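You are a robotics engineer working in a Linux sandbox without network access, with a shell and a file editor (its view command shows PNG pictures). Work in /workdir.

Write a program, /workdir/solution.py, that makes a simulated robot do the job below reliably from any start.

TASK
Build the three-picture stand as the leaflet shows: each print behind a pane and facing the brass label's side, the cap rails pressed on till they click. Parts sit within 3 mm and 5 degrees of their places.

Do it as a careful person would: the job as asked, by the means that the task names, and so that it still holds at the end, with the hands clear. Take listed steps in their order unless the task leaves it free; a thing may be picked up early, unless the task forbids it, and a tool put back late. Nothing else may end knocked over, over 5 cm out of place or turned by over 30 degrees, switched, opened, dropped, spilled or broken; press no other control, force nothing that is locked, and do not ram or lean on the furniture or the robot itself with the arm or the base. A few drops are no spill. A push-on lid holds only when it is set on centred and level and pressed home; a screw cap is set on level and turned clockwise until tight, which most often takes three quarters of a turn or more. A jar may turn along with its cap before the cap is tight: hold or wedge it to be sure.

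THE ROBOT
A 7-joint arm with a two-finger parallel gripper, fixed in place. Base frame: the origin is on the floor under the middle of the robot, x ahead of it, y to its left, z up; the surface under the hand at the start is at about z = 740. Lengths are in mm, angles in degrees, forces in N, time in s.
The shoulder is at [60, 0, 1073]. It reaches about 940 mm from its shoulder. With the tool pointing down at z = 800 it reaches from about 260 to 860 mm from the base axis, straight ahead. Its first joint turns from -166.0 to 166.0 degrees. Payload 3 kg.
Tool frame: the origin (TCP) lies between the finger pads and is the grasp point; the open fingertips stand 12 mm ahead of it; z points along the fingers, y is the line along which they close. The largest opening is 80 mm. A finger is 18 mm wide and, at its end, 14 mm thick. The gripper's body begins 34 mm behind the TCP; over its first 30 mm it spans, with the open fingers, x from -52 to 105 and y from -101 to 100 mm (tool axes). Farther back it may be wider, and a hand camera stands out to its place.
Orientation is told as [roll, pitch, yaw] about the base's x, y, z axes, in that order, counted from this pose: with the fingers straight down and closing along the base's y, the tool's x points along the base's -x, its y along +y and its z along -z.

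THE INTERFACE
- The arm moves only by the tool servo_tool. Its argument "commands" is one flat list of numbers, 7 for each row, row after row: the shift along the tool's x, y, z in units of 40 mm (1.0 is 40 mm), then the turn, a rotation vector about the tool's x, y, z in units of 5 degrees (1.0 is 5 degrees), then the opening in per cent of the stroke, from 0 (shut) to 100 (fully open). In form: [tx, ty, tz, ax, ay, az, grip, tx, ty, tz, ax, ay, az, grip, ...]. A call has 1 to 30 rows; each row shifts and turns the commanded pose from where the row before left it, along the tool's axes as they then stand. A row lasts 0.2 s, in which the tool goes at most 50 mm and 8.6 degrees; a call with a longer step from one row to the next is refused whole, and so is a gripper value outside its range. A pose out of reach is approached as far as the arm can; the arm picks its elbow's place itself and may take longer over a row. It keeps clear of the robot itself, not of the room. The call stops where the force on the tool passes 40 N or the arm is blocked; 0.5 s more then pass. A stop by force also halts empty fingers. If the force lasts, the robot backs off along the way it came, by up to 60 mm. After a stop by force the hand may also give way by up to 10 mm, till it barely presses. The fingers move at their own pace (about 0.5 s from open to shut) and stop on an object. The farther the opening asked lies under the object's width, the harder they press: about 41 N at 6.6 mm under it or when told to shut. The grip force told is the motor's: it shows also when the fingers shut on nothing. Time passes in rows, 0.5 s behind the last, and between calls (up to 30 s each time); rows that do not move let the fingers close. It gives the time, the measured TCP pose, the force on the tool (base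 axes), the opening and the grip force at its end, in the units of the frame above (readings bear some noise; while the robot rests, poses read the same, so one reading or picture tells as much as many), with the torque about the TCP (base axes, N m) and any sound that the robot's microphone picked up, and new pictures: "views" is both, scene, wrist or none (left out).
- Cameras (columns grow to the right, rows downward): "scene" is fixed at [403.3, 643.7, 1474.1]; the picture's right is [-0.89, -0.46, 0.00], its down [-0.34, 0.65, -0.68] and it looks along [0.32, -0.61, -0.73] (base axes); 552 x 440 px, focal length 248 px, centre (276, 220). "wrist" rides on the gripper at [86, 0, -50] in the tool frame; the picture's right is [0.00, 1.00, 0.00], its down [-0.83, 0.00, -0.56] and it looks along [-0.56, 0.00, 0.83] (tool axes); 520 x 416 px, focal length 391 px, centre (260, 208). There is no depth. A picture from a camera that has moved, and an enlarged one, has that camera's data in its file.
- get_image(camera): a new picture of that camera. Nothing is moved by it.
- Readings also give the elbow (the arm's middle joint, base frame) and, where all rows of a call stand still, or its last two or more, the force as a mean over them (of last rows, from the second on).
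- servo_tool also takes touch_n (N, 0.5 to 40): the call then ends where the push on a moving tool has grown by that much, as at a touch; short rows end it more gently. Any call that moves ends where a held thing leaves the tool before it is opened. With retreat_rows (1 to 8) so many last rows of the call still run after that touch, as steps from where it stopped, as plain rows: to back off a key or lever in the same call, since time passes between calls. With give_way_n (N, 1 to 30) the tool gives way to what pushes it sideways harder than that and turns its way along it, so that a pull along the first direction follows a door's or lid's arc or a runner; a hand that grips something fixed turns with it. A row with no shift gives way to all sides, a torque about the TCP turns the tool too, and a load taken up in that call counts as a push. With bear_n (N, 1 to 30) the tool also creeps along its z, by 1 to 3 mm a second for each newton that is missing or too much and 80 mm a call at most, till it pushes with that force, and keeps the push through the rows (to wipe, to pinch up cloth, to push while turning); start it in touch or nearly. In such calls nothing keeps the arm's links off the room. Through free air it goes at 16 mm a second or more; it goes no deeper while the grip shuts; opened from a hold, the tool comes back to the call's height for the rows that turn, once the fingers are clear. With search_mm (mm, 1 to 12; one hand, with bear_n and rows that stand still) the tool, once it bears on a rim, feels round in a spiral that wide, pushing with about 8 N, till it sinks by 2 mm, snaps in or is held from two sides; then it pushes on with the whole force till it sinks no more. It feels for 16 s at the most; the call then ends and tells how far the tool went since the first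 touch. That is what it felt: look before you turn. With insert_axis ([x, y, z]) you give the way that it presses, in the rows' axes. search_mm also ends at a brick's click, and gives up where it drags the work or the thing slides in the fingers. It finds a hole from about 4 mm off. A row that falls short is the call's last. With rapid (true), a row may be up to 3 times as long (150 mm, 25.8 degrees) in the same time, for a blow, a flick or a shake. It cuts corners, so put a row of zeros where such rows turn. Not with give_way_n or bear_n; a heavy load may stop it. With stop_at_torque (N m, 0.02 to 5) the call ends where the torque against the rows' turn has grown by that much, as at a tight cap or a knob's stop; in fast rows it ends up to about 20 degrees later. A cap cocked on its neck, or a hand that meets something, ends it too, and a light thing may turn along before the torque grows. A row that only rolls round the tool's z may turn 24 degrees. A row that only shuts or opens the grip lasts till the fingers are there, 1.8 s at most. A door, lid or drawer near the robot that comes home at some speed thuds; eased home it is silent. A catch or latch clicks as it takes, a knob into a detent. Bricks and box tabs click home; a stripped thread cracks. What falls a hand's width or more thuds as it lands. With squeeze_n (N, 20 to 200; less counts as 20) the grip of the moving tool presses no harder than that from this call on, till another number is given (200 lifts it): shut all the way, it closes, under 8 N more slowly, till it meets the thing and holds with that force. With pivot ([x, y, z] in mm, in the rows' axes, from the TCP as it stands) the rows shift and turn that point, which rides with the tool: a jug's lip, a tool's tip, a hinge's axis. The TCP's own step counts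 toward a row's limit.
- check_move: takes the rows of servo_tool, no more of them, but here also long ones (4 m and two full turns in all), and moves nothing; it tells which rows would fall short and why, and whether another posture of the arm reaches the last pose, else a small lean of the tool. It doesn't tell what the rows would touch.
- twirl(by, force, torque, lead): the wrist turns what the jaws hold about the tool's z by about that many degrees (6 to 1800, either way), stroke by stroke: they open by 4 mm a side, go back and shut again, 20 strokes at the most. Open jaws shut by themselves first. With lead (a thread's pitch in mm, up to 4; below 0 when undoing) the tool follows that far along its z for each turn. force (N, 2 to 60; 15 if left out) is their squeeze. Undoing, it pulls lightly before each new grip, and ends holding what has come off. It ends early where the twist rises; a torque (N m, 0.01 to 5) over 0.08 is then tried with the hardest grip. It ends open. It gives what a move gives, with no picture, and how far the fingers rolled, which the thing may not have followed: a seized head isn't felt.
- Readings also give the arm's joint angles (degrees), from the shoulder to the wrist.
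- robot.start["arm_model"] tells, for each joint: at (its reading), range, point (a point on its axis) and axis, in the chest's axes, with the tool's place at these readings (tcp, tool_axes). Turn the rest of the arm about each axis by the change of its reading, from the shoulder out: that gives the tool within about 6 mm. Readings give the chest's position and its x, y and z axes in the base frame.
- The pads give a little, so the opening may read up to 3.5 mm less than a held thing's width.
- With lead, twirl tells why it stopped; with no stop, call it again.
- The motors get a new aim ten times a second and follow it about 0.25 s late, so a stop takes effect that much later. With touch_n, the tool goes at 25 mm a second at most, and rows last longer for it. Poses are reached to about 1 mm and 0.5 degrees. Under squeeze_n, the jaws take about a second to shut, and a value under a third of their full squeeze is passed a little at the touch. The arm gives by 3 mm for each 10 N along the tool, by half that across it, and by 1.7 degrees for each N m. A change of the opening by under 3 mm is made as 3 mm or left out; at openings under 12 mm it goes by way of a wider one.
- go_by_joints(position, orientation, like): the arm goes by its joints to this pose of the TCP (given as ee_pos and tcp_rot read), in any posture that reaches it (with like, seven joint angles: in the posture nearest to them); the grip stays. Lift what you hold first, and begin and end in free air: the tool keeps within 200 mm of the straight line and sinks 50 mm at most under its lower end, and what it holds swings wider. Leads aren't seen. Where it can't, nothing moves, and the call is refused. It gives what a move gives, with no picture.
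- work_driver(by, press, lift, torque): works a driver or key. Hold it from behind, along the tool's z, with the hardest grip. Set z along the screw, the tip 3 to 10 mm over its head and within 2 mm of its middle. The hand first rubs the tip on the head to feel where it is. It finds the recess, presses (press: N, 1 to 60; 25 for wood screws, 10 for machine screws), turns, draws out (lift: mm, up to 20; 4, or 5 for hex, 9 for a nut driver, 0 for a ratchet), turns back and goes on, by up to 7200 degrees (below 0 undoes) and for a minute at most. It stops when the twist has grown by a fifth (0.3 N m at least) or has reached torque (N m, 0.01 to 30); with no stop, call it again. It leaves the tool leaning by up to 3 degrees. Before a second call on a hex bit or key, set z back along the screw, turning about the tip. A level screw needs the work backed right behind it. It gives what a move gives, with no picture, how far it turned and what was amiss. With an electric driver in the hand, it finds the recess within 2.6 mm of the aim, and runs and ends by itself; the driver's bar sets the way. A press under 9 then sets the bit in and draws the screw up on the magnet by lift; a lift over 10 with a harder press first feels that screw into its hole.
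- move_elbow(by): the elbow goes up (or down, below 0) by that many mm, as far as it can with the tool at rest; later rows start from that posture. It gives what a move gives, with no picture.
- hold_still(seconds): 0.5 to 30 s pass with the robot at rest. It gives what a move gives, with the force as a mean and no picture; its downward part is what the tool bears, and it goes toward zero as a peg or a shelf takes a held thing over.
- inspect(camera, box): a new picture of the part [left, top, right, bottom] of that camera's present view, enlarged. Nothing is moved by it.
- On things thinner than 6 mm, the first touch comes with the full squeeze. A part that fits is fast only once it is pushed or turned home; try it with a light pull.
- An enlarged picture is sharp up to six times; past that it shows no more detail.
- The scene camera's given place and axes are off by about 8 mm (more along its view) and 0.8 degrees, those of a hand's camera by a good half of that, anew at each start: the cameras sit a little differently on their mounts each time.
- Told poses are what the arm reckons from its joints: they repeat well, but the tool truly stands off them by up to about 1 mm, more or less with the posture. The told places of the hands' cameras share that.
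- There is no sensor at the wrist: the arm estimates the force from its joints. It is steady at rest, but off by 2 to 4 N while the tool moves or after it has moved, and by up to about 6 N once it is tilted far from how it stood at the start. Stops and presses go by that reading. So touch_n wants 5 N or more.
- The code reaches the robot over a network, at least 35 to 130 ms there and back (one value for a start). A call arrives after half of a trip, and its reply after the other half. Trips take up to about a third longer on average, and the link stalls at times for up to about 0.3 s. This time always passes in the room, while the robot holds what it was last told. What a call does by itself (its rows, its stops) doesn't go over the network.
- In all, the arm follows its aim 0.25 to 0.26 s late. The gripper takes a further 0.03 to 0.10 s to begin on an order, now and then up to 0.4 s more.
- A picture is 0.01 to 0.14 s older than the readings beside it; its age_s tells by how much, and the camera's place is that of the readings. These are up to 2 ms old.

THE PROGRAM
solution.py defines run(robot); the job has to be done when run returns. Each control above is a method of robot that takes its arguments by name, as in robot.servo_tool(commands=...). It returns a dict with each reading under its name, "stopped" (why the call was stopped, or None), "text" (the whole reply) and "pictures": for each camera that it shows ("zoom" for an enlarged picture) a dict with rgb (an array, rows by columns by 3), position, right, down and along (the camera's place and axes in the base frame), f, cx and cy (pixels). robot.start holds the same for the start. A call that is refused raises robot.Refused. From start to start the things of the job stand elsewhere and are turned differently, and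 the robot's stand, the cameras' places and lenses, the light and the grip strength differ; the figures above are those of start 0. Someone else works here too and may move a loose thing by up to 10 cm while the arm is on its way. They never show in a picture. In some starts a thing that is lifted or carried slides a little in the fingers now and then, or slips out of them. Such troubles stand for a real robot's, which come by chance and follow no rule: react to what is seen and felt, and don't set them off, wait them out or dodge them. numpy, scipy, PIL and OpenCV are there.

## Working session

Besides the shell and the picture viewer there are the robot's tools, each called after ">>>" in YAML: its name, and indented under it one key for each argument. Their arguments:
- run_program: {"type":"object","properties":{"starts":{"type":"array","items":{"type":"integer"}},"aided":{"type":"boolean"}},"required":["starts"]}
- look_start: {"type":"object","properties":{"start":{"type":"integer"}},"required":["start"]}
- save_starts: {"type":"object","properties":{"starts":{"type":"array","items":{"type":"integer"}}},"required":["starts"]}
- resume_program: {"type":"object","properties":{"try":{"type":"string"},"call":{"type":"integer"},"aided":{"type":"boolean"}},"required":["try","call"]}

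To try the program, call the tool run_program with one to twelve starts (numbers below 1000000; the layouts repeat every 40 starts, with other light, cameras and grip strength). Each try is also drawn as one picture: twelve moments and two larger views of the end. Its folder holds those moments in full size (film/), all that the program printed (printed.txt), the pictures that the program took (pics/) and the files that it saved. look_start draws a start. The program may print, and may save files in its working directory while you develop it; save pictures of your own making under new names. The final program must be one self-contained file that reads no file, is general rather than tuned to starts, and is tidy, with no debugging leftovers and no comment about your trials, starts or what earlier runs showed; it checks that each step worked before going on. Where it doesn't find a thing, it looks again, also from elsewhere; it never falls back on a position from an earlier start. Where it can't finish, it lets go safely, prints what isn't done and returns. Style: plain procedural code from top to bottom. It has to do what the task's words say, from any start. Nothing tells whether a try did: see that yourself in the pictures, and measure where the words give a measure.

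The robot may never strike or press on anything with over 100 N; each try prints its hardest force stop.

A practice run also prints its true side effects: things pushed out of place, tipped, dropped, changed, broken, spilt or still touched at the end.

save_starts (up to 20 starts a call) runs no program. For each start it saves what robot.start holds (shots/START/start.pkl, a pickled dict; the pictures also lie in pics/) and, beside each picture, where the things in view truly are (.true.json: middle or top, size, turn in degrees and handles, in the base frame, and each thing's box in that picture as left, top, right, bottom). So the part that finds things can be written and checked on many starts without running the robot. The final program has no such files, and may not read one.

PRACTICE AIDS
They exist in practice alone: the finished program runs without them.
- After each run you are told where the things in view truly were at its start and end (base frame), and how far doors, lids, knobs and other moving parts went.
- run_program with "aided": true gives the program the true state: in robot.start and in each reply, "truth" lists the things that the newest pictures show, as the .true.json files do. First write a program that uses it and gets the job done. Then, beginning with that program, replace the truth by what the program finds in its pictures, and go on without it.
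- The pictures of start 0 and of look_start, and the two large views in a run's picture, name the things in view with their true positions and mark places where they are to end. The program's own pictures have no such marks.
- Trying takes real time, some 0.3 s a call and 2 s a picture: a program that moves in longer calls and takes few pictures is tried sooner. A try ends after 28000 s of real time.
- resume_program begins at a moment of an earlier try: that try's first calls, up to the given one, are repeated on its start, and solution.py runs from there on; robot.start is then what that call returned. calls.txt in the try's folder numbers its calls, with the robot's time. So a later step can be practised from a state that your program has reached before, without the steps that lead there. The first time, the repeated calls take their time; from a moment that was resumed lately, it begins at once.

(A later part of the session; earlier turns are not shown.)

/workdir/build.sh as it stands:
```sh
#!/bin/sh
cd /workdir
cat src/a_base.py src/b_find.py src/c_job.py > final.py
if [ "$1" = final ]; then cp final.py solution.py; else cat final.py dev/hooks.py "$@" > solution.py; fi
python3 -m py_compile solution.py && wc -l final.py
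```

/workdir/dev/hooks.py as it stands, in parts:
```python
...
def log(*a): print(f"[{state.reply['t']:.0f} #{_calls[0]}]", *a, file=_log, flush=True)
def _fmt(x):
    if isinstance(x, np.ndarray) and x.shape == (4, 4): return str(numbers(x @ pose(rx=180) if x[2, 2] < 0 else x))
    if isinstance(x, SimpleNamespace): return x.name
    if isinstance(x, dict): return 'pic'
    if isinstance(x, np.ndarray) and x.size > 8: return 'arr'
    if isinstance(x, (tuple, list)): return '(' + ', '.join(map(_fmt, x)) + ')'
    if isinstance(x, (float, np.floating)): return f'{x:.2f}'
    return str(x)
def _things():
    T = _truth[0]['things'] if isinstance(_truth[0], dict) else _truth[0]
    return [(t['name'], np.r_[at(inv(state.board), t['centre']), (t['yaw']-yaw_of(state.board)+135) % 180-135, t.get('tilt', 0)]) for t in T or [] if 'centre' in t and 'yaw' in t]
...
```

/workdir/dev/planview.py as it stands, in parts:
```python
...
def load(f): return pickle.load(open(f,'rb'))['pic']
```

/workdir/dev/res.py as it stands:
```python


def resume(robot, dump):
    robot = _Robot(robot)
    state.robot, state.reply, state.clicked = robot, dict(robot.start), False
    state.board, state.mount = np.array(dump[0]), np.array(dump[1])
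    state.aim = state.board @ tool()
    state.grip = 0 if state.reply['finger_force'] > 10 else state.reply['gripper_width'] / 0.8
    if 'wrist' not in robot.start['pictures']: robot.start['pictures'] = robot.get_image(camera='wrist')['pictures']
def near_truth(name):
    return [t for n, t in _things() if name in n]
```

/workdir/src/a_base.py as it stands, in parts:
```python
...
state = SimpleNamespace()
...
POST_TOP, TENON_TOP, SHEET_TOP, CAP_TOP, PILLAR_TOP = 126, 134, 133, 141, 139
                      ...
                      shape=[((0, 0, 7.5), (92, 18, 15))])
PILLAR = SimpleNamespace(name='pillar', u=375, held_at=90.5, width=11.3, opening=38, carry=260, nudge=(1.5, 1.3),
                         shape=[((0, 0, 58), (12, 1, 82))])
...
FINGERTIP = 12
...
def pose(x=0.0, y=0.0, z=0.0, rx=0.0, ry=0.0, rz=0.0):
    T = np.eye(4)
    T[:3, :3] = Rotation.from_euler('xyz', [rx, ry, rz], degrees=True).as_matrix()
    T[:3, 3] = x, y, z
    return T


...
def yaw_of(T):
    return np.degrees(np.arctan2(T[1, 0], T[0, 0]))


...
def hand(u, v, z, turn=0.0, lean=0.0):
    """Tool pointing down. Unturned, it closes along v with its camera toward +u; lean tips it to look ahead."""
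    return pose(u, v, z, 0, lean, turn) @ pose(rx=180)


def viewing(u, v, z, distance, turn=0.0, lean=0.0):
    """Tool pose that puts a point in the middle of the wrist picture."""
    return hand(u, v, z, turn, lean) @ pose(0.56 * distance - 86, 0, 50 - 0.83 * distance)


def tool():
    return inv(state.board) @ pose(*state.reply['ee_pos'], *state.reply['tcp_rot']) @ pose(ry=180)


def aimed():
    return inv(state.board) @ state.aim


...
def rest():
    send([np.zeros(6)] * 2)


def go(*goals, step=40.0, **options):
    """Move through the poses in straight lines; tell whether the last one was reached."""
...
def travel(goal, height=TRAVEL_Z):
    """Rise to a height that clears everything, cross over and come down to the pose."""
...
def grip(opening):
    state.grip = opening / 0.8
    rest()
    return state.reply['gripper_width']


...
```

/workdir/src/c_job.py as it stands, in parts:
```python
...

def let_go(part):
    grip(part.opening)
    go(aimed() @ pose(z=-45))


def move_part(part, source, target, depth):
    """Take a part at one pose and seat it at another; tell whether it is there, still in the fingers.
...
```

```bash
cd /workdir; grep -v match_edges runs/040_start84/log.txt | sed -n '45,200p' | cut -c1-200; echo; tail -22 runs/040_start85/log.txt | cut -c1-200
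```

```text
[222 #140]    feel_down [102.   0. 147.  -0.   0.   0.] 12 -> -0.43 tool [102.1   0.1 146.6   0.1   0.1   0. ] F [ 0.7 -0.4  1. ] w 0.0
[223 #141]    check_height print 102 133 -> None 
[223 #141]    slide_in_sheet print 55 -> None 
[223 #141] >> slide_in_sheet pane -165 -102
[237 #149]    take pane [-375.4 -165.    70.    -0.     0.     0. ] -> True tool [-375.3 -165.1   94.7    0.2    0.     0.2] F [ 0.3 -1.   0.1] w 1.4
[247 #153]    lower [-102.    -2.2  151.    -0.     0.     0. ] 75.00 -> -2.53 tool [-101.8   -2.1  148.5    0.1    0.1   -0.1] F [ 0.2 -0.4  1. ] w 1.4
[247 #153]    seat pane [-102.    -2.2  151.    -0.     0.     0. ] 45.00 -> True 
[254 #158]    feel_down [-102.    0.  147.   -0.    0.    0.] 12 -> -0.03 tool [-101.6    0.2  147.     0.1    0.1   -0.1] F [ 0.4 -0.4  0.7] w 0.0
[255 #159]    check_height pane -102 133 -> None 
[255 #159]    slide_in_sheet pane -165 -102 -> None 
[255 #159] >> slide_in_sheet pane -55 0
[271 #170]    take pane [-374.9  -55.    70.    -0.     0.     0. ] -> True tool [-374.7  -55.2   94.8   -0.     0.2    0.1] F [-0.1 -0.9 -0.2] w 1.4
[278 #173]    lower [  0.   -2.2 151.   -0.    0.    0. ] 75.00 -> 45.37 tool [ -0.1  -1.5 196.4   0.2  -0.1  -0.2] F [ 0.4 -1.5  1.6] w 1.4
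[281 #175]    lower [  0.   -7.2 151.   -0.    0.    0. ] 65.37 -> 45.27 tool [ -0.3  -7.1 196.3   0.2  -0.1  -0.2] F [ 0.5 -1.1  1.7] w 1.4
[286 #177]    lower [  0.   -2.2 151.   -0.    0.    0. ] 49.37 -> -2.33 tool [ -0.3  -2.1 148.7   0.2  -0.1  -0.2] F [ 1.3 -0.6  0.7] w 1.4
[286 #177]    seat pane [  0.   -2.2 151.   -0.    0.    0. ] 45.00 -> True 
[292 #182]    feel_down [  0.   0. 147.  -0.   0.   0.] 12 -> 0.37 tool [ -0.    0.5 147.4   0.2  -0.1  -0.2] F [0.8 0.4 0.6] w 0.0
[293 #183]    check_height pane 0 133 -> None 
[293 #183]    slide_in_sheet pane -55 0 -> None 
[293 #183] >> slide_in_sheet pane 55 102
[306 #190]    take pane [-375.   55.   70.   -0.    0.    0.] -> True tool [-374.5   55.6   95.5   -0.1    0.     0.1] F [-0.4 -0.2 -0.4] w 1.4
[316 #193]    lower [102.   -2.2 151.   -0.    0.    0. ] 75.00 -> -3.33 tool [102.2  -1.9 147.7  -0.1   0.    0.1] F [1.1 0.1 1.4] w 1.4
[316 #193]    seat pane [102.   -2.2 151.   -0.    0.    0. ] 45.00 -> True 
[323 #198]    feel_down [102.   0. 147.  -0.   0.   0.] 12 -> -0.13 tool [102.2   0.3 146.9   0.1   0.    0.1] F [ 1.  -1.   1.3] w 0.0
[324 #199]    check_height pane 102 133 -> None 
[324 #199]    slide_in_sheet pane 55 102 -> None 
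[324 #199] >> close_frame -102
[337 #210]    take cap rail [-125.5 -145.    14.    -0.     0.     3.9] -> True tool [-125.2 -145.4   38.4    0.2    0.1    3.9] F [ 0.8 -0.4  0.4] w 17.4
[344 #213]    lower [-102.    0.  140.   -0.    0.    0.] 38 -> 0.57 tool [-102.6    0.6  140.6    0.1   -0.1    0. ] F [ 1.  -0.3  2.4] w 17.4
[344 #213]    seat cap rail [-102.    0.  140.   -0.    0.    0.] 8 -> True 
[344 #214]       !! ['heard: snap', 'stopped in row 10: the force on the tool passed its limit at 40 N (the readings are from a']
[349 #216]    press_cap -102 -> None tool [-103.1    0.7  180.1   -0.1   -0.3    0. ] F [ 0.8 -1.1  0.8] w 32.2
[354 #219]    feel_down [-102.     0.   147.5   -0.     0.    -0.1] 12 -> 5.57 tool [-102.4    1.6  153.1   -0.1   -0.2   -0.1] F [ 1.3 -1.2  1.4] w 0.0
[355 #220]    check_height cap rail -102 141 -> None 
[355 #220]    close_frame -102 -> None 
[355 #220] >> close_frame 0
[369 #230]    take cap rail [  22.8 -158.6   14.    -0.     0.   -72.7] -> True tool [  22.9 -158.2   38.4   -0.1   -0.2  -72.7] F [-0.4 -0.7 -0.3] w 17.4
[377 #233]    lower [  0.   0. 140.  -0.   0.   0.] 38 -> 0.97 tool [ -0.5   0.4 141.   -0.    0.2   0.1] F [ 1.1 -0.7  1.6] w 17.4
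[377 #233]    seat cap rail [  0.   0. 140.  -0.   0.   0.] 8 -> True 
[377 #234]       !! ['heard: snap']
[382 #236]    press_cap 0 -> None tool [ -0.9   0.4 179.1  -0.2   0.2   0.1] F [-1.1 -1.   0.3] w 32.2
[387 #239]    feel_down [  0.    0.  147.5  -0.    0.    0. ] 12 -> 5.77 tool [ -0.3   1.3 153.3  -0.2   0.2   0.1] F [ 0.6 -0.7  2.5] w 0.0
[388 #240]    check_height cap rail 0 141 -> None 
[388 #240]    close_frame 0 -> None 
[388 #240] >> close_frame 102
[404 #253]    take cap rail [ 125.2 -145.5   14.    -0.     0.     2.1] -> True tool [ 125.  -145.9   38.7   -0.2    0.1    2.3] F [ 0.8 -1.3  0.1] w 17.4
[410 #256]    lower [102.   0. 140.  -0.   0.   0.] 38 -> 0.77 tool [102.3   0.3 140.8  -0.2   0.1   0.1] F [-0.  -0.6  0.5] w 17.4
[410 #256]    seat cap rail [102.   0. 140.  -0.   0.   0.] 8 -> True 
[410 #257]       !! ['heard: snap']
[415 #259]    press_cap 102 -> None tool [102.1  -0.3 179.6  -0.2   0.1   0.1] F [ 0.4 -0.5  0.4] w 32.2
[420 #262]    feel_down [102.    0.  147.5  -0.    0.    0. ] 12 -> 5.77 tool [102.3   0.6 153.3  -0.1   0.2   0.1] F [-0.5  0.2  3.1] w 0.0
[421 #263]    check_height cap rail 102 141 -> None 
[421 #263]    close_frame 102 -> None 
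[421 #263] >> stand_pillar -75 -170
[434 #270]    take pillar [375.3 -75.   90.5  -0.    0.    0. ] -> True tool [375.  -74.8 114.9   0.1   0.   -0.1] F [ 0.1 -0.1  0.6] w 11.2
[445 #276]    lower [-170.    0.  112.   -0.    0.    0.] 38.50 -> 12.07 tool [-170.2    0.3  124.1   -0.1    0.2    0.2] F [0.3 0.3 1.6] w 11.2
[448 #278]    lower [-170.    5.  112.   -0.    0.    0.] 32.07 -> 12.17 tool [-170.     5.7  124.2   -0.1    0.3    0.2] F [ 0.5 -0.6  1.7] w 11.2
[450 #280]    lower [-170.    0.  112.   -0.    0.    0.] 16.17 -> 12.27 tool [-170.2    0.2  124.3   -0.1    0.3    0.2] F [ 0.8 -0.4  1.1] w 11.2
[452 #282]    lower [-170.    -1.3  112.    -0.     0.     0. ] 16.17 -> 12.47 tool [-169.8   -0.9  124.5   -0.1    0.3    0.2] F [-0.1  0.1  1.4] w 11.2
[455 #284]    lower [-170.     1.3  112.    -0.     0.     0. ] 16.17 -> -1.73 tool [-169.4    1.8  110.3   -0.1    0.2    0.3] F [-0.1  0.   1.8] w 11.2
[455 #284]    seat pillar [-170.    0.  112.   -0.    0.    0.] 8.50 -> True 

[463 #292]    seat cap rail [102.   0. 140.  -0.   0.   0.] 8 -> True 
[463 #293]       !! ['heard: snap']
[469 #295]    press_cap 102 -> None tool [101.7   2.4 185.    0.6  -0.1   0.1] F [ 2.8 -0.1 -1.3] w 32.0
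[474 #298]    feel_down [102.    0.  147.5  -0.    0.    0. ] 12 -> 5.69 tool [101.7   4.2 153.2   0.6  -0.1   0.1] F [ 2.3  0.4 -0.3] w 0.0
[474 #299]    check_height cap rail 102 141 -> None 
[474 #299]    close_frame 102 -> None 
[474 #299] >> stand_pillar -75 -170
[479 #302]    match_edges [375. -75.   0.   0.   0.   0.] -> ([375.2 -73.3   0.    0.    0.    3.6], 0.65) 
[489 #308]    take pillar [375.2 -75.   90.5  -0.    0.    0. ] -> True tool [375.1 -75.1 115.1   0.3   0.1   0.2] F [ 2.3  0.5 -1.4] w 11.4
[501 #315]    lower [-170.    0.  112.   -0.    0.    0.] 38.50 -> -2.61 tool [-169.5    0.1  109.4    0.3    0.     0.2] F [ 4.2 -0.4  0.3] w 11.4
[501 #315]    seat pillar [-170.    0.  112.   -0.    0.    0.] 8.50 -> True 
[508 #320]    feel_down [-170.     0.   145.5   -0.     0.     0. ] 12 -> 5.49 tool [-170.8    1.   151.     0.5    0.1    0.2] F [3. 0. 9.] w 0.0
[508 #321]    check_height pillar -170 139 -> None 
[508 #321]    stand_pillar -75 -170 -> None 
[508 #321] >> stand_pillar 25 170
[513 #324]    match_edges [375.  25.   0.   0.   0.   0.] -> ([375.1  29.2   0.    0.    0.    2.4], 0.72) 
[527 #334]    take pillar [375.1  25.   90.5  -0.    0.    0. ] -> True tool [375.5  24.9 114.4   0.3   0.1   0.2] F [ 1.6  1.1 -0.3] w 11.4
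[535 #339]    lower [170.   0. 112.  -0.   0.   0.] 38.50 -> -3.21 tool [170.2   0.2 108.8   0.3   0.    0.3] F [-0.2  0.4  0. ] w 11.4
[535 #339]    seat pillar [170.   0. 112.  -0.   0.   0.] 8.50 -> True 
[542 #344]    feel_down [170.    0.  145.5  -0.    0.    0. ] 12 -> 5.29 tool [170.    1.9 150.8   0.7   0.    0.2] F [ 2.2 -0.6  9.7] w 0.0
[542 #345]    check_height pillar 170 139 -> None 
[542 #345]    stand_pillar 25 170 -> None 
```

View /workdir/runs/040_start84/film.png

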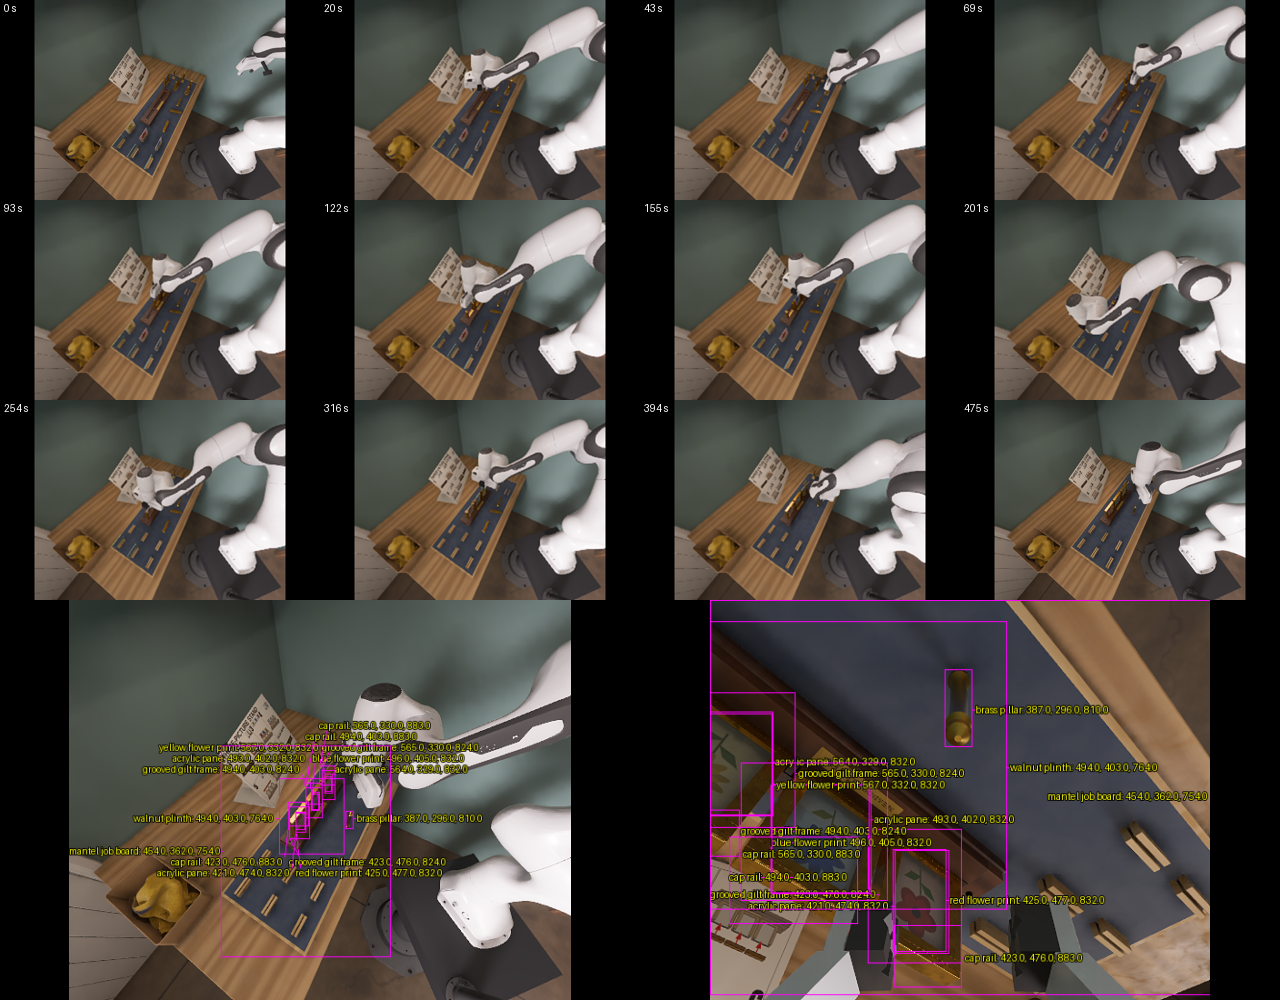

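```bash
cd /workdir; sed -n 280,296p runs/040_start84/calls.txt; python3 - <<'E'
import pickle,glob,numpy as np
f=sorted(glob.glob('runs/040_start84/d0*.pkl'))[-1]; d=pickle.load(open(f,'rb'))
open('dev/cal84.py','w').write(f"\nCAL = ({d['board'].tolist()}, {d['mount'].tolist()})\n")
E
cat > dev/y.py <<'E'

def st(tag):
    print(tag, f"t {state.reply['t']:.2f}", _fmt(tool()), 'F', state.board[:3, :3].T @ state.reply['wrist_force'], 'w', state.reply['gripper_width'], 'ff', state.reply['finger_force'], state.reply['stopped'])
def pic(tag):
    r = state.robot.get_image(camera='wrist'); cv2.imwrite(f'y_{tag}.png', np.asarray(r['pictures']['wrist']['rgb'])[..., ::-1])
    print('   ', [(n[:6], t) for n, t in _things() if 'pillar' in n or 'plinth' in n])
def run(robot):
    resume(robot, CAL); _tag[0] = 'x'
    st('start'); pic('0')
    grip(PILLAR.opening); st('open'); pic('1')
    go(aimed() @ pose(z=-45)); st('up'); pic('2')
    G = hand(-170, 0, PILLAR_TOP + FINGERTIP, yaw_of(aimed()))
    travel(pose(z=35) @ G); st('above'); pic('3')
    grip(0); st('shut'); pic('4')
E
./build.sh dev/res.py dev/cal84.py dev/y.py
```

```text
280 449.8 s servo_tool
281 450.8 s servo_tool
282 452.0 s servo_tool
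283 453.0 s servo_tool
284 454.9 s servo_tool
285 456.1 s servo_tool
286 457.1 s servo_tool
287 457.9 s servo_tool
288 459.1 s servo_tool
289 461.5 s servo_tool
290 468.1 s servo_tool
291 470.4 s servo_tool
292 471.6 s servo_tool
293 472.7 s servo_tool
294 474.9 s servo_tool
781 final.py
```

>>> resume_program:
  try: "040_start84"
  call: 284
  aided: true

```text
start 84: the program ran to its end; ended at 460 s after 10 calls; force stops 1, the hardest at 40 N; side effects: trio pillar1 is still touched; picture: runs/041_start84/film.png
truly, at the start (base frame, mm): grooved gilt frame middle [719.0, 252.0, 808.0], turned -45.0 degrees; red flower print middle [268.0, 550.0, 799.0], turned -45.0 degrees; acrylic pane middle [268.0, 706.0, 799.0], turned -45.0 degrees; grooved gilt frame middle [641.0, 175.0, 808.0], turned -45.0 degrees; blue flower print middle [190.0, 473.0, 799.0], turned -45.0 degrees; acrylic pane middle [190.0, 628.0, 799.0], turned -45.0 degrees; grooved gilt frame middle [564.0, 97.0, 808.0], turned -45.0 degrees; yellow flower print middle [345.0, 628.0, 799.0], turned -45.0 degrees; acrylic pane middle [112.0, 550.0, 799.0], turned -45.0 degrees; brass pillar middle [776.0, 153.0, 810.0], turned -45.0 degrees; brass pillar middle [705.0, 83.0, 810.0], turned -45.0 degrees; cap rail middle [302.0, 387.0, 756.0], turned -41.0 degrees; cap rail middle [397.0, 272.0, 756.0], turned -117.0 degrees; cap rail middle [479.0, 210.0, 756.0], turned -43.0 degrees
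truly, at the end (base frame, mm): grooved gilt frame middle [565.0, 330.0, 824.0], turned -45.0 degrees; brass pillar middle [776.0, 153.0, 810.0], turned -45.0 degrees; brass pillar middle [372.0, 522.0, 887.0], turned -44.0 degrees; cap rail middle [423.0, 476.0, 883.0], turned -46.0 degrees; cap rail middle [565.0, 330.0, 883.0], turned -45.0 degrees; walnut plinth middle [494.0, 403.0, 764.0], turned -46.0 degrees; mantel job board middle [454.0, 362.0, 754.0], turned -45.0 degrees; leaflet middle [791.0, 555.0, 873.0], turned -26.0 degrees
start t 454.90 [-169.3    1.7  110.4   -0.1    0.2    0.3] F [-0.1  0.   1.8] w 11.2 ff 37.9 stopped in row 5: the force on the tool changed by as much as was asked; the commanded pose now lies on the row's line, as far along as the tool got
    [('brass ', array([375.5,  24.4,  60.8,  -0.1,   0. ])), ('brass ', array([-170.5,    1. ,   77.8,   -0.1,    1. ])), ('walnut', array([-0. ,  0.1, 14.8, -0.1,  0. ]))]
open t 456.30 [-169.6    0.   109.8   -0.2    0.2    0.3] F [-0.7 -4.4  1.6] w 37.6 ff 0.1 None
    [('brass ', array([375.5,  24.4,  60.8,  -0.1,   0. ])), ('brass ', array([-170.5,    8.1,   77.8,    0.9,    8. ])), ('walnut', array([-0. ,  0.1, 14.8, -0.1,  0. ]))]
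up t 457.40 [-170.2    1.4  154.9   -0.1    0.2    0.3] F [ 0.3 -0.7 -0.4] w 38.2 ff 0.0 None
    [('brass ', array([375.5,  24.4,  60.8,  -0.1,   0. ])), ('brass ', array([-170.4,   13.7,  121.8,    0.9,    2. ])), ('walnut', array([-0.8,  2.2, 14.8, -1.1,  0. ]))]
above t 458.40 [-171.    -0.7  185.4    0.1   -0.2    0.2] F [-0.4 -0.3 -0.8] w 38.2 ff 0.1 None
    [('brass ', array([375.5,  24.4,  60.8,  -0.1,   0. ])), ('brass ', array([-171.2,   11.6,  152.8,   -0.1,    2. ])), ('walnut', array([-0.8,  2.2, 14.8, -1.1,  0. ]))]
shut t 459.70 [-171.1   -0.6  185.1    0.1   -0.2    0.2] F [-0.6 -0.3 -0.1] w 14.4 ff 38.2 None
    [('brass ', array([375.5,  24.4,  60.8,  -0.1,   0. ])), ('brass ', array([-171.2,    0.3,  136.8,    0.9,    1. ])), ('walnut', array([-0.8,  2.2, 14.8, -1.1,  0. ]))]
```

```bash
cd /workdir; python3 - <<'E'
import cv2,numpy as np
ims=[cv2.imread(f'runs/041_start84/y_{i}.png') for i in range(5)]
ims=[cv2.resize(i[200:,110:410],None,fx=1.7,fy=1.7) for i in ims]
cv2.imwrite('/tmp/a.png',np.vstack([np.hstack(ims[:3]),np.hstack(ims[3:]+[0*ims[0]])]))
E
```

```text
(no output)
```

View /tmp/a.png

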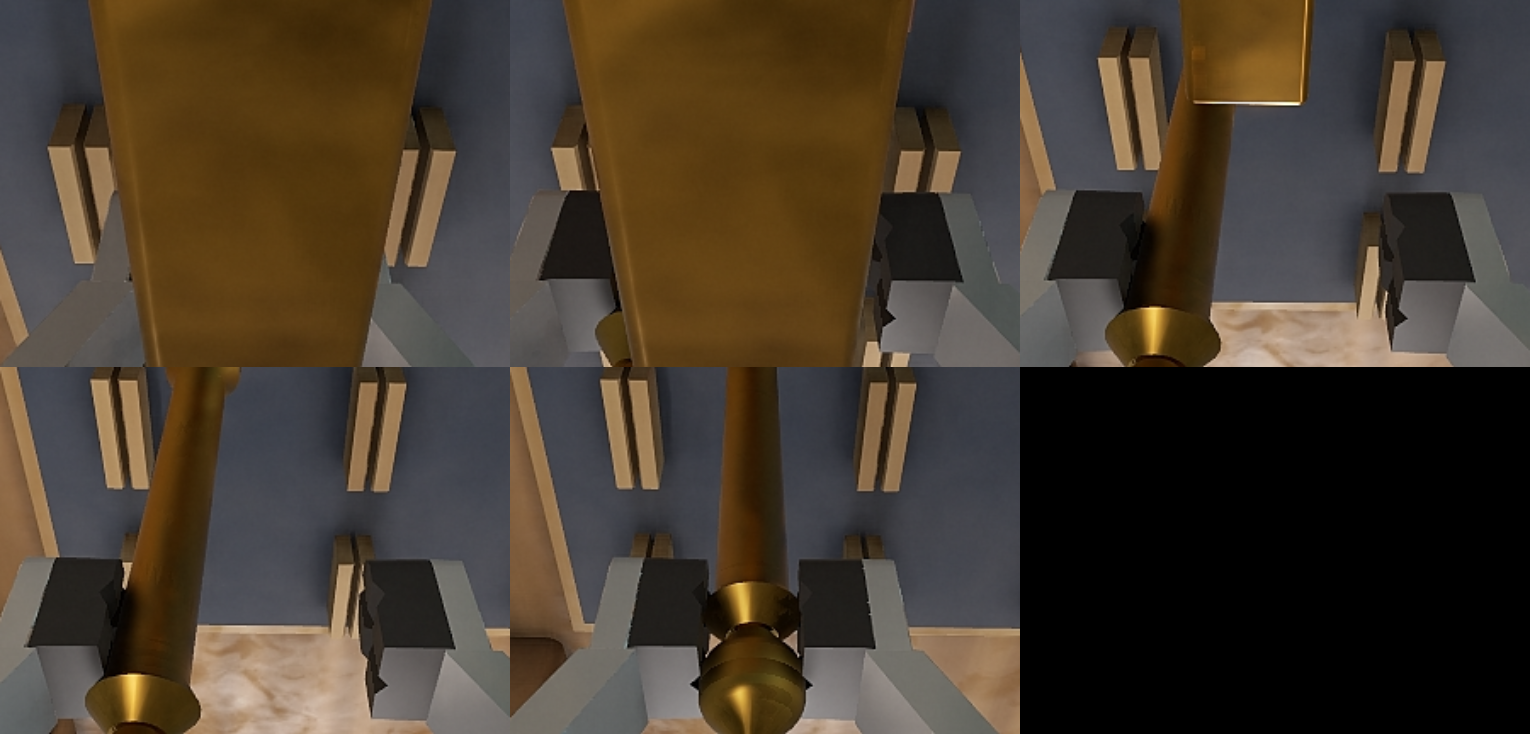

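```bash
cd /workdir; grep -H -E 'lower \[ *-?170' runs/0[23]*/log.txt runs/040*/log.txt | awk -F'->' '{split($2,a," "); if (a[1]>1) print}' | cut -c1-170; echo; grep -h -E 'lower \[ *-?170' runs/03[23]*/log.txt runs/040*/log.txt | wc -l
cat > dev/y.py <<'E'

def st(tag):
    r = state.robot.get_image(camera='wrist'); cv2.imwrite(f'y_{tag}.png', np.asarray(r['pictures']['wrist']['rgb'])[..., ::-1])
    P = min(near_truth('pillar'), key=lambda t: abs(t[0] + 170)); B = near_truth('plinth')
    print(tag, _fmt(tool())[:22], 'F', state.board[:3, :3].T @ state.reply['wrist_force'], 'w', state.reply['gripper_width'], 'P', P, B[0][[1, 3]] if B else '')
def run(robot):
    resume(robot, CAL); _tag[0] = 'x'
    st('start')
    for w in (16, 22, 30, 40, 50, 60, 80):
        grip(w); st(f'open{w}')
E
./build.sh dev/res.py dev/cal84.py dev/y.py
```

```text
runs/022_start0/log.txt:[471 #6]    lower [-170.    0.  124.   -0.    0.    0.] 18 -> 13.79 tool [-170.     0.3  137.8   -0.1    0.2   -0.1] F [-0.3  0.4  0.5] w 13.9
runs/022_start0/log.txt:[475 #10]    lower [-170.    5.  124.   -0.    0.    0.] 18 -> 13.79 tool [-169.7    5.3  137.8   -0.1    0.1   -0.1] F [0.4 1.  0.9] w 13.9
runs/022_start0/log.txt:[478 #14]    lower [-170.    0.  124.   -0.    0.    0.] 18 -> 13.49 tool [-170.3    0.7  137.5   -0.1    0.2   -0.1] F [1.3 0.8 1. ] w 13.9
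runs/022_start0/log.txt:[481 #18]    lower [-170.     0.7  124.    -0.     0.     0. ] 18 -> 13.89 tool [-170.6    1.1  137.9   -0.1    0.2   -0.1] F [-0.1 -0.9  0.5] w 1
runs/022_start0/log.txt:[485 #22]    lower [-170.    -0.7  124.    -0.     0.     0. ] 18 -> 13.69 tool [-169.8   -0.6  137.7   -0.1    0.2   -0.1] F [1.4 0.  1.7] w 13.9
runs/024_start11/log.txt:[506 #309]    lower [170.   0. 110.  -0.   0.   0.] 39 -> 14.45 tool [169.9  -0.  124.5   0.2   0.   -0. ] F [ 0.6 -1.1  2.8] w 11.2
runs/024_start11/log.txt:[509 #311]    lower [170.   5. 110.  -0.   0.   0.] 34.45 -> 14.65 tool [169.6   5.2 124.7   0.2   0.   -0. ] F [ 0.3 -0.8  3. ] w 11.2
runs/024_start11/log.txt:[511 #313]    lower [170.   0. 110.  -0.   0.   0.] 18.65 -> 14.55 tool [170.   -0.  124.6   0.2   0.   -0. ] F [-0.7 -0.7  2.4] w 11.2
runs/024_start18/log.txt:[435 #277]    lower [-170.    0.  110.   -0.    0.    0.] 39 -> 13.27 tool [-170.8    0.   123.3    0.1    0.    -0. ] F [-1.1 -0.4  0.1] w 11.2
runs/024_start18/log.txt:[439 #280]    lower [-170.    5.  110.   -0.    0.    0.] 34 -> 13.57 tool [-169.6    5.3  123.6    0.1    0.    -0. ] F [0.7 1.5 1.1] w 11.2
runs/024_start3/log.txt:[436 #289]    lower [-170.    0.  110.   -0.    0.    0.] 39 -> 1.04 tool [-169.7    0.4  111.     0.1    0.     0. ] F [0.6 0.7 0.3] w 11.0
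runs/033_start33/log.txt:[486 #321]    lower [-170.    0.  112.   -0.    0.    0.] 38.50 -> 12.58 tool [-170.4    0.   124.6   -0.3   -0.2    0. ] F [0.4 0.6 0. ] w 11.2
runs/033_start33/log.txt:[490 #323]    lower [-170.    5.  112.   -0.    0.    0.] 32.58 -> 12.68 tool [-170.     4.6  124.7   -0.4   -0.2    0. ] F [0.1 0.6 0.2] w 11.2
runs/033_start33/log.txt:[493 #326]    lower [-170.    0.  112.   -0.    0.    0.] 16.68 -> 12.38 tool [-170.4   -0.1  124.4   -0.4   -0.2    0. ] F [ 1.1  2.8 -0.7] w 11
runs/033_start33/log.txt:[495 #328]    lower [-170.    -1.3  112.    -0.     0.     0. ] 16.68 -> 12.28 tool [-170.    -1.4  124.3   -0.3   -0.2    0. ] F [-0.4 -0.1  0.9
runs/033_start34/log.txt:[461 #298]    lower [-170.    0.  112.   -0.    0.    0.] 38.50 -> 8.40 tool [-169.6    0.4  120.4    0.2    0.2    0.2] F [-0.4 -1.8 -1.9] w 11.
runs/033_start34/log.txt:[464 #300]    lower [-170.    5.  112.   -0.    0.    0.] 28.50 -> 8.80 tool [-169.7    5.3  120.8   -0.1    0.     0.2] F [-0.3 -2.5  0.1] w 11.
runs/040_start84/log.txt:[445 #276]    lower [-170.    0.  112.   -0.    0.    0.] 38.50 -> 12.07 tool [-170.2    0.3  124.1   -0.1    0.2    0.2] F [0.3 0.3 1.6] w 11.2
runs/040_start84/log.txt:[448 #278]    lower [-170.    5.  112.   -0.    0.    0.] 32.07 -> 12.17 tool [-170.     5.7  124.2   -0.1    0.3    0.2] F [ 0.5 -0.6  1.7] w 11
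runs/040_start84/log.txt:[450 #280]    lower [-170.    0.  112.   -0.    0.    0.] 16.17 -> 12.27 tool [-170.2    0.2  124.3   -0.1    0.3    0.2] F [ 0.8 -0.4  1.1] w 11
runs/040_start84/log.txt:[452 #282]    lower [-170.    -1.3  112.    -0.     0.     0. ] 16.17 -> 12.47 tool [-169.8   -0.9  124.5   -0.1    0.3    0.2] F [-0.1  0.1  1.4

81
781 final.py
```

>>> resume_program:
  try: "040_start84"
  call: 284
  aided: true

```text
start 84: the program ran to its end; ended at 464 s after 16 calls; force stops 0; side effects: none; picture: runs/042_start84/film.png
truly, at the start (base frame, mm): grooved gilt frame middle [719.0, 252.0, 808.0], turned -45.0 degrees; red flower print middle [268.0, 550.0, 799.0], turned -45.0 degrees; acrylic pane middle [268.0, 706.0, 799.0], turned -45.0 degrees; grooved gilt frame middle [641.0, 175.0, 808.0], turned -45.0 degrees; blue flower print middle [190.0, 473.0, 799.0], turned -45.0 degrees; acrylic pane middle [190.0, 628.0, 799.0], turned -45.0 degrees; grooved gilt frame middle [564.0, 97.0, 808.0], turned -45.0 degrees; yellow flower print middle [345.0, 628.0, 799.0], turned -45.0 degrees; acrylic pane middle [112.0, 550.0, 799.0], turned -45.0 degrees; brass pillar middle [776.0, 153.0, 810.0], turned -45.0 degrees; brass pillar middle [705.0, 83.0, 810.0], turned -45.0 degrees; cap rail middle [302.0, 387.0, 756.0], turned -41.0 degrees; cap rail middle [397.0, 272.0, 756.0], turned -117.0 degrees; cap rail middle [479.0, 210.0, 756.0], turned -43.0 degrees
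truly, at the end (base frame, mm): acrylic pane middle [564.0, 328.0, 832.0], turned -45.0 degrees; grooved gilt frame middle [565.0, 329.0, 824.0], turned -45.0 degrees; brass pillar middle [776.0, 153.0, 810.0], turned -45.0 degrees; cap rail middle [422.0, 474.0, 883.0], turned -45.0 degrees; cap rail middle [494.0, 402.0, 883.0], turned -45.0 degrees; cap rail middle [565.0, 329.0, 883.0], turned -45.0 degrees; walnut plinth middle [493.0, 402.0, 764.0], turned -45.0 degrees; mantel job board middle [454.0, 362.0, 754.0], turned -45.0 degrees; leaflet middle [791.0, 555.0, 873.0], turned -26.0 degrees; shirt tray middle [295.0, 938.0, 785.0], turned -45.0 degrees; yellow shirt middle [294.0, 943.0, 776.0], its own corners (two of the hem, then the upper outer ends) [[230.0, 857.0, 746.0], [310.0, 903.0, 746.0], [386.0, 948.0, 752.0], [204.0, 932.0, 745.0]], the middle of its top edge [330.0, 1050.0, 752.0], 21% lying open
start [-169.3    1.7  110.4  F [-0.1  0.   1.8] w 11.2 P [375.5  24.4  60.8  -0.1   0. ] [ 0.1 -0.1]
open16 [-169.8    1.6  110.3  F [-0.2  0.1  0.9] w 16.2 P [375.5  24.4  60.8  -0.1   0. ] [ 0.1 -0.1]
open22 [-169.7    1.4  110.2  F [ 0.1 -0.9  0.7] w 22.1 P [375.5  24.4  60.8  -0.1   0. ] [ 0.1 -0.1]
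open30 [-169.6    1.1  109.8  F [-0.1 -2.7  0.6] w 29.8 P [-170.5    6.7   77.8   -0.1    6. ] [ 0.1 -0.1]
open40 [-169.7    0.1  109.8  F [ 0.1 -4.   1.4] w 39.4 P [-171.2    8.8   77.8    0.9    8. ] [ 0.8 -0.1]
open50 [-169.5    0.3  109.6  F [-0.  -0.6  1.4] w 50.4 P [375.5  24.4  60.8  -0.1   0. ] [ 0.8 -0.1]
open60 [-169.5    0.2  109.6  F [ 0.2 -0.6  1.5] w 60.4 P [375.5  24.4  60.8  -0.1   0. ] [ 0.8 -0.1]
open80 [-169.4    0.2  109.6  F [ 0.2 -0.6  1.4] w 80.0 P [375.5  24.4  60.8  -0.1   0. ] [ 0.8 -0.1]
```

```bash
cd /workdir; cat > dev/y.py <<'E'

def st(tag):
    r = state.robot.servo_tool(commands=[0, 0, 0, 0, 0, 0, state.grip], views='both'); state.reply = r
    P = min(near_truth('pillar'), key=lambda t: abs(t[0] + 170)); B = near_truth('plinth')
    print(tag, _fmt(tool())[:22], 'F', state.board[:3, :3].T @ state.reply['wrist_force'], 'w', state.reply['gripper_width'], 'P', P if P[0] < 0 else '-', B[0][[1, 3]] if B else '')
def run(robot):
    resume(robot, CAL); _tag[0] = 'x'
    st('start')
    grip(18); st('open18')
    for k in range(6):
        go(pose(-4, 0, 0) @ aimed()); rest(); st(f'x{k}')
    grip(60); st('open60')
E
./build.sh dev/res.py dev/cal84.py dev/y.py
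```

```text
781 final.py
```

>>> resume_program:
  try: "040_start84"
  call: 284
  aided: true

```text
start 84: the program ran to its end; ended at 475 s after 24 calls; force stops 0; side effects: none; picture: runs/043_start84/film.png
truly, at the start (base frame, mm): grooved gilt frame middle [719.0, 252.0, 808.0], turned -45.0 degrees; red flower print middle [268.0, 550.0, 799.0], turned -45.0 degrees; acrylic pane middle [268.0, 706.0, 799.0], turned -45.0 degrees; grooved gilt frame middle [641.0, 175.0, 808.0], turned -45.0 degrees; blue flower print middle [190.0, 473.0, 799.0], turned -45.0 degrees; acrylic pane middle [190.0, 628.0, 799.0], turned -45.0 degrees; grooved gilt frame middle [564.0, 97.0, 808.0], turned -45.0 degrees; yellow flower print middle [345.0, 628.0, 799.0], turned -45.0 degrees; acrylic pane middle [112.0, 550.0, 799.0], turned -45.0 degrees; brass pillar middle [776.0, 153.0, 810.0], turned -45.0 degrees; brass pillar middle [705.0, 83.0, 810.0], turned -45.0 degrees; cap rail middle [302.0, 387.0, 756.0], turned -41.0 degrees; cap rail middle [397.0, 272.0, 756.0], turned -117.0 degrees; cap rail middle [479.0, 210.0, 756.0], turned -43.0 degrees
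truly, at the end (base frame, mm): acrylic pane middle [563.0, 328.0, 832.0], turned -45.0 degrees; grooved gilt frame middle [493.0, 401.0, 824.0], turned -45.0 degrees; acrylic pane middle [491.0, 400.0, 832.0], turned -45.0 degrees; grooved gilt frame middle [565.0, 329.0, 824.0], turned -45.0 degrees; yellow flower print middle [567.0, 331.0, 832.0], turned -45.0 degrees; brass pillar middle [776.0, 153.0, 810.0], turned -45.0 degrees; brass pillar middle [372.0, 521.0, 826.0], turned -48.0 degrees; cap rail middle [421.0, 473.0, 883.0], turned -45.0 degrees; cap rail middle [493.0, 401.0, 883.0], turned -45.0 degrees; cap rail middle [565.0, 329.0, 883.0], turned -45.0 degrees; walnut plinth middle [493.0, 401.0, 764.0], turned -45.0 degrees; mantel job board middle [454.0, 362.0, 754.0], turned -45.0 degrees; shirt tray middle [295.0, 938.0, 785.0], turned -45.0 degrees; yellow shirt middle [294.0, 943.0, 776.0], its own corners (two of the hem, then the upper outer ends) [[230.0, 857.0, 746.0], [310.0, 903.0, 746.0], [386.0, 948.0, 752.0], [204.0, 932.0, 745.0]], the middle of its top edge [330.0, 1050.0, 752.0], 21% lying open; leaflet middle [791.0, 555.0, 873.0], turned -26.0 degrees
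start [-169.3    1.7  110.4  F [-0.1 -0.1  1.5] w 11.2 P - [ 0.1 -0.1]
open18 [-170.1    1.4  110.4  F [0.3 0.3 0.6] w 18.2 P - [ 0.1 -0.1]
x0 [-173.6    1.6  110.1  F [ 0.6 -0.6  0.4] w 18.2 P - [ 0.1 -0.1]
x1 [-177.4    1.3  110.1  F [ 2.1 -0.1  0.8] w 18.2 P - [ 0.1 -0.1]
x2 [-182.     1.4  110.1  F [-0.4 -0.4  0.3] w 18.2 P - [ 0.1 -0.1]
x3 [-186.     1.3  109.8  F [ 0.3 -0.4  0.4] w 18.2 P [-170.5   -0.4   76.8   -3.1    0. ] [ 0.1 -0.1]
x4 [-189.6    1.5  109.8  F [0.6 0.5 0.3] w 18.2 P [-170.5   -0.4   76.8   -3.1    0. ] [ 0.1 -0.1]
x5 [-193.4    1.5  109.9  F [ 0.6 -0.   0.1] w 18.2 P [-170.5   -0.4   76.8   -3.1    0. ] [ 0.1 -0.1]
open60 [-193.4    1.5  109.9  F [ 0.6 -0.1 -0.1] w 60.2 P [-170.5   -0.4   76.8   -3.1    0. ] [ 0.1 -0.1]
```

```bash
cd /workdir; python3 - <<'E'
p='src/c_job.py'; s=open(p).read()
s=s.replace('''def let_go(part):
    grip(part.opening)
''','''def let_go(part):
    """Open and draw back. A pillar's collar can hang on a pad, so the fingers leave a pillar sideways."""
    grip(part.opening)
    if part is PILLAR:
        go(pose(np.copysign(22, aimed()[0, 3])) @ aimed(), step=8)
''')
open(p,'w').write(s)
p='src/a_base.py'; s=open(p).read()
s=s.replace("width=11.3, opening=38","width=11.3, opening=28"); open(p,'w').write(s)
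E
python3 - <<'E'
import numpy as np, cv2
W,H=1500,260; out=[]
cols=[(0,0,255),(0,160,0),(255,0,0),(0,0,0),(200,0,200),(200,200,0),(0,140,255)]
for s in (82,83,84,90):
    J=np.load(f'/workdir/runs/040_start{s}/joints.npy'); im=np.full((H,W,3),255,np.uint8)
    for a in (-164,0,164): cv2.line(im,(0,int(H/2-a*.7)),(W,int(H/2-a*.7)),(200,200,200),1)
    for k in (0,1,2,3,6):
        cv2.polylines(im,[np.c_[J[:,0]*2.8,H/2-J[:,k+1]*.7].astype(np.int32)],False,cols[k],1)
    for l in open(f'/workdir/runs/040_start{s}/log.txt'):
        if '>>' in l: t=float(l[1:].split()[0]); cv2.putText(im,l.split('>> ')[1].replace('slide_in_sheet ','').replace('stand_','')[:7],(int(t*2.8),12),0,.4,(0,0,0))
    out.append(im)
cv2.imwrite('/tmp/a.png',np.vstack(out))
E
```

```text
(no output)
```

View /tmp/a.png

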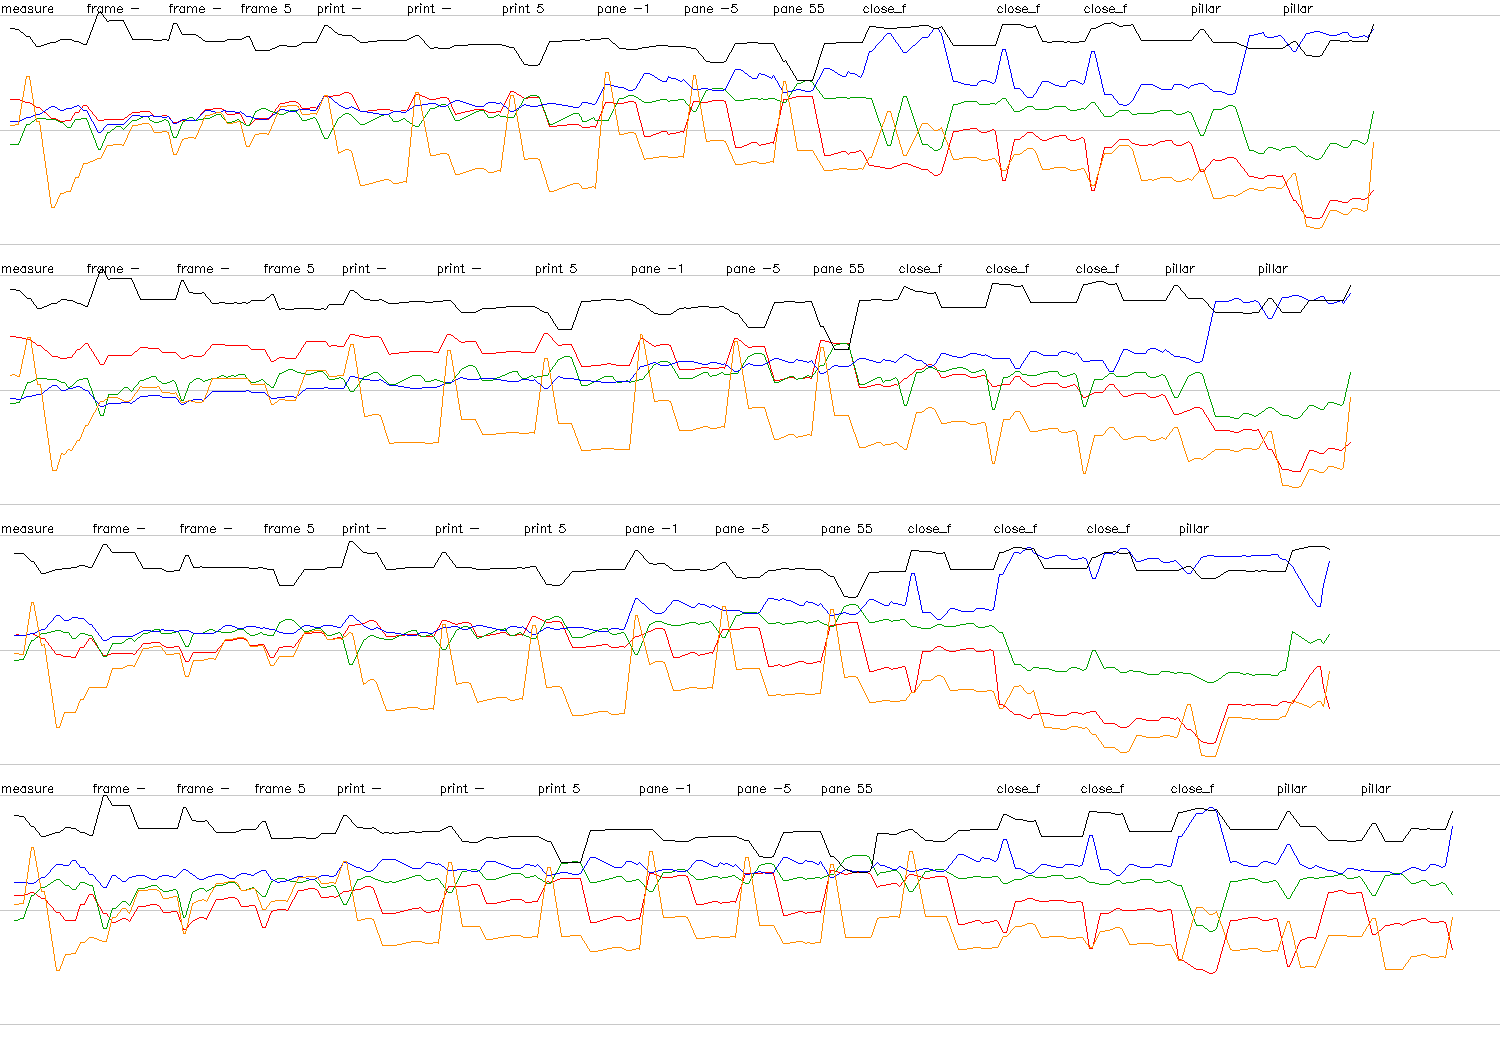

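```bash
cd /workdir; cat > dev/y.py <<'E'

def st(tag): print(tag, f"t {state.reply['t']:.1f}", _fmt(tool()), state.reply['joint angles'], state.reply['elbow'], state.reply['gripper_width'], state.reply['stopped'])
def run(robot):
    resume(robot, CAL); _tag[0] = 'x'
    st('start')
    for k in range(3):
        try:
            state.reply = state.robot.move_elbow(by=300); st('elbow'); print(state.reply['text'][:200].replace('\n', ' | '))
        except robot.Refused as e: print('refused', e)
    rest(); st('rest')
    travel(viewing(0, -145, 15, 330)); rest(); st('view')
    for k in range(2):
        try:
            state.reply = state.robot.move_elbow(by=300); st('elbow')
        except robot.Refused as e: print('refused', e)
E
./build.sh dev/res.py dev/cal84.py dev/y.py
```

```text
784 final.py
```

>>> resume_program:
  try: "040_start84"
  call: 199

```text
start 84: the program ran to its end; ended at 333 s after 9 calls; force stops 0; side effects: none; picture: runs/044_start84/film.png
truly, at the start (base frame, mm): grooved gilt frame middle [719.0, 252.0, 808.0], turned -45.0 degrees; red flower print middle [268.0, 550.0, 799.0], turned -45.0 degrees; acrylic pane middle [268.0, 706.0, 799.0], turned -45.0 degrees; grooved gilt frame middle [641.0, 175.0, 808.0], turned -45.0 degrees; blue flower print middle [190.0, 473.0, 799.0], turned -45.0 degrees; acrylic pane middle [190.0, 628.0, 799.0], turned -45.0 degrees; grooved gilt frame middle [564.0, 97.0, 808.0], turned -45.0 degrees; yellow flower print middle [345.0, 628.0, 799.0], turned -45.0 degrees; acrylic pane middle [112.0, 550.0, 799.0], turned -45.0 degrees; brass pillar middle [776.0, 153.0, 810.0], turned -45.0 degrees; brass pillar middle [705.0, 83.0, 810.0], turned -45.0 degrees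; cap rail middle [302.0, 387.0, 756.0], turned -41.0 degrees; cap rail middle [397.0, 272.0, 756.0], turned -117.0 degrees; cap rail middle [479.0, 210.0, 756.0], turned -43.0 degrees
truly, at the end (base frame, mm): grooved gilt frame middle [421.0, 473.0, 824.0], turned -45.0 degrees; red flower print middle [422.0, 474.0, 832.0], turned -45.0 degrees; acrylic pane middle [563.0, 327.0, 832.0], turned -45.0 degrees; grooved gilt frame middle [493.0, 401.0, 824.0], turned -45.0 degrees; blue flower print middle [495.0, 403.0, 832.0], turned -45.0 degrees; acrylic pane middle [491.0, 400.0, 832.0], turned -45.0 degrees; grooved gilt frame middle [565.0, 329.0, 824.0], turned -45.0 degrees; yellow flower print middle [567.0, 331.0, 832.0], turned -45.0 degrees; acrylic pane middle [419.0, 471.0, 832.0], turned -45.0 degrees; cap rail middle [302.0, 387.0, 756.0], turned -41.0 degrees; cap rail middle [397.0, 272.0, 756.0], turned -117.0 degrees; cap rail middle [479.0, 210.0, 756.0], turned -43.0 degrees; mantel job board middle [454.0, 362.0, 754.0], turned -45.0 degrees; walnut plinth middle [493.0, 401.0, 764.0], turned -45.0 degrees
start t 323.5 [102.1   0.1 170.    0.2  -0.1   0.1] [-25.7, 42.1, 65.6, 112.3, -46.6, 57.4, -72.8] [306.0, -35.2, 1283.9] 0.0 None
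elbow t 325.4 [102.1   0.3 170.1   0.1   0.    0.1] [10.5, 21.9, 23.6, 115.0, -12.1, 45.3, -94.1] [238.9, 67.1, 1338.0] 0.0 None
t: 325.4 | ee_pos: [565.5, 329.0, 919.3] | tcp_rot: [-0.1, 0.0, 135.2] | wrist_force: [-0.1, -0.6, 1.2] | moment: [-0.1, -0.09, 0.04] | gripper_width: 0.0 | finger_force: 26.4 | joint angles: [10.5, 21.9, 23.6, 115
elbow t 326.3 [102.2   0.3 169.8   0.1   0.    0.1] [10.5, 21.9, 23.6, 115.0, -12.2, 45.3, -94.0] [238.9, 67.1, 1338.0] 0.0 None
t: 326.3 | ee_pos: [565.5, 328.9, 919.0] | tcp_rot: [-0.1, 0.0, 135.2] | wrist_force: [-0.2, -0.8, 1.2] | moment: [-0.1, -0.1, 0.05] | gripper_width: 0.0 | finger_force: 25.4 | joint angles: [10.5, 21.9, 23.6, 115.
elbow t 327.2 [102.2   0.3 169.9   0.1   0.    0.1] [10.5, 21.9, 23.6, 115.0, -12.2, 45.3, -94.0] [238.9, 67.1, 1338.0] 0.0 None
t: 327.2 | ee_pos: [565.5, 328.9, 919.1] | tcp_rot: [-0.1, 0.0, 135.2] | wrist_force: [-0.2, -0.5, 1.3] | moment: [-0.11, -0.1, 0.04] | gripper_width: 0.0 | finger_force: 26.4 | joint angles: [10.5, 21.9, 23.6, 115
rest t 328.2 [102.2   0.3 169.9   0.1   0.    0.1] [10.5, 21.9, 23.6, 115.0, -12.2, 45.3, -94.0] [238.9, 67.1, 1338.0] 0.0 None
view t 331.2 [  98.  -144.8  238.7    0.1    0.     0.1] [4.6, -9.1, 25.1, 141.4, 5.3, 46.8, -109.3] [80.9, 37.0, 1396.9] 0.0 None
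elbow t 332.1 [  98.  -144.8  238.7    0.1    0.     0.1] [4.6, -9.1, 25.1, 141.4, 5.3, 46.8, -109.3] [80.9, 37.0, 1396.9] 0.0 None
elbow t 333.0 [  98.  -144.8  238.7    0.1    0.     0.1] [4.6, -9.1, 25.1, 141.4, 5.3, 46.8, -109.3] [80.9, 37.0, 1396.9] 0.0 None
```

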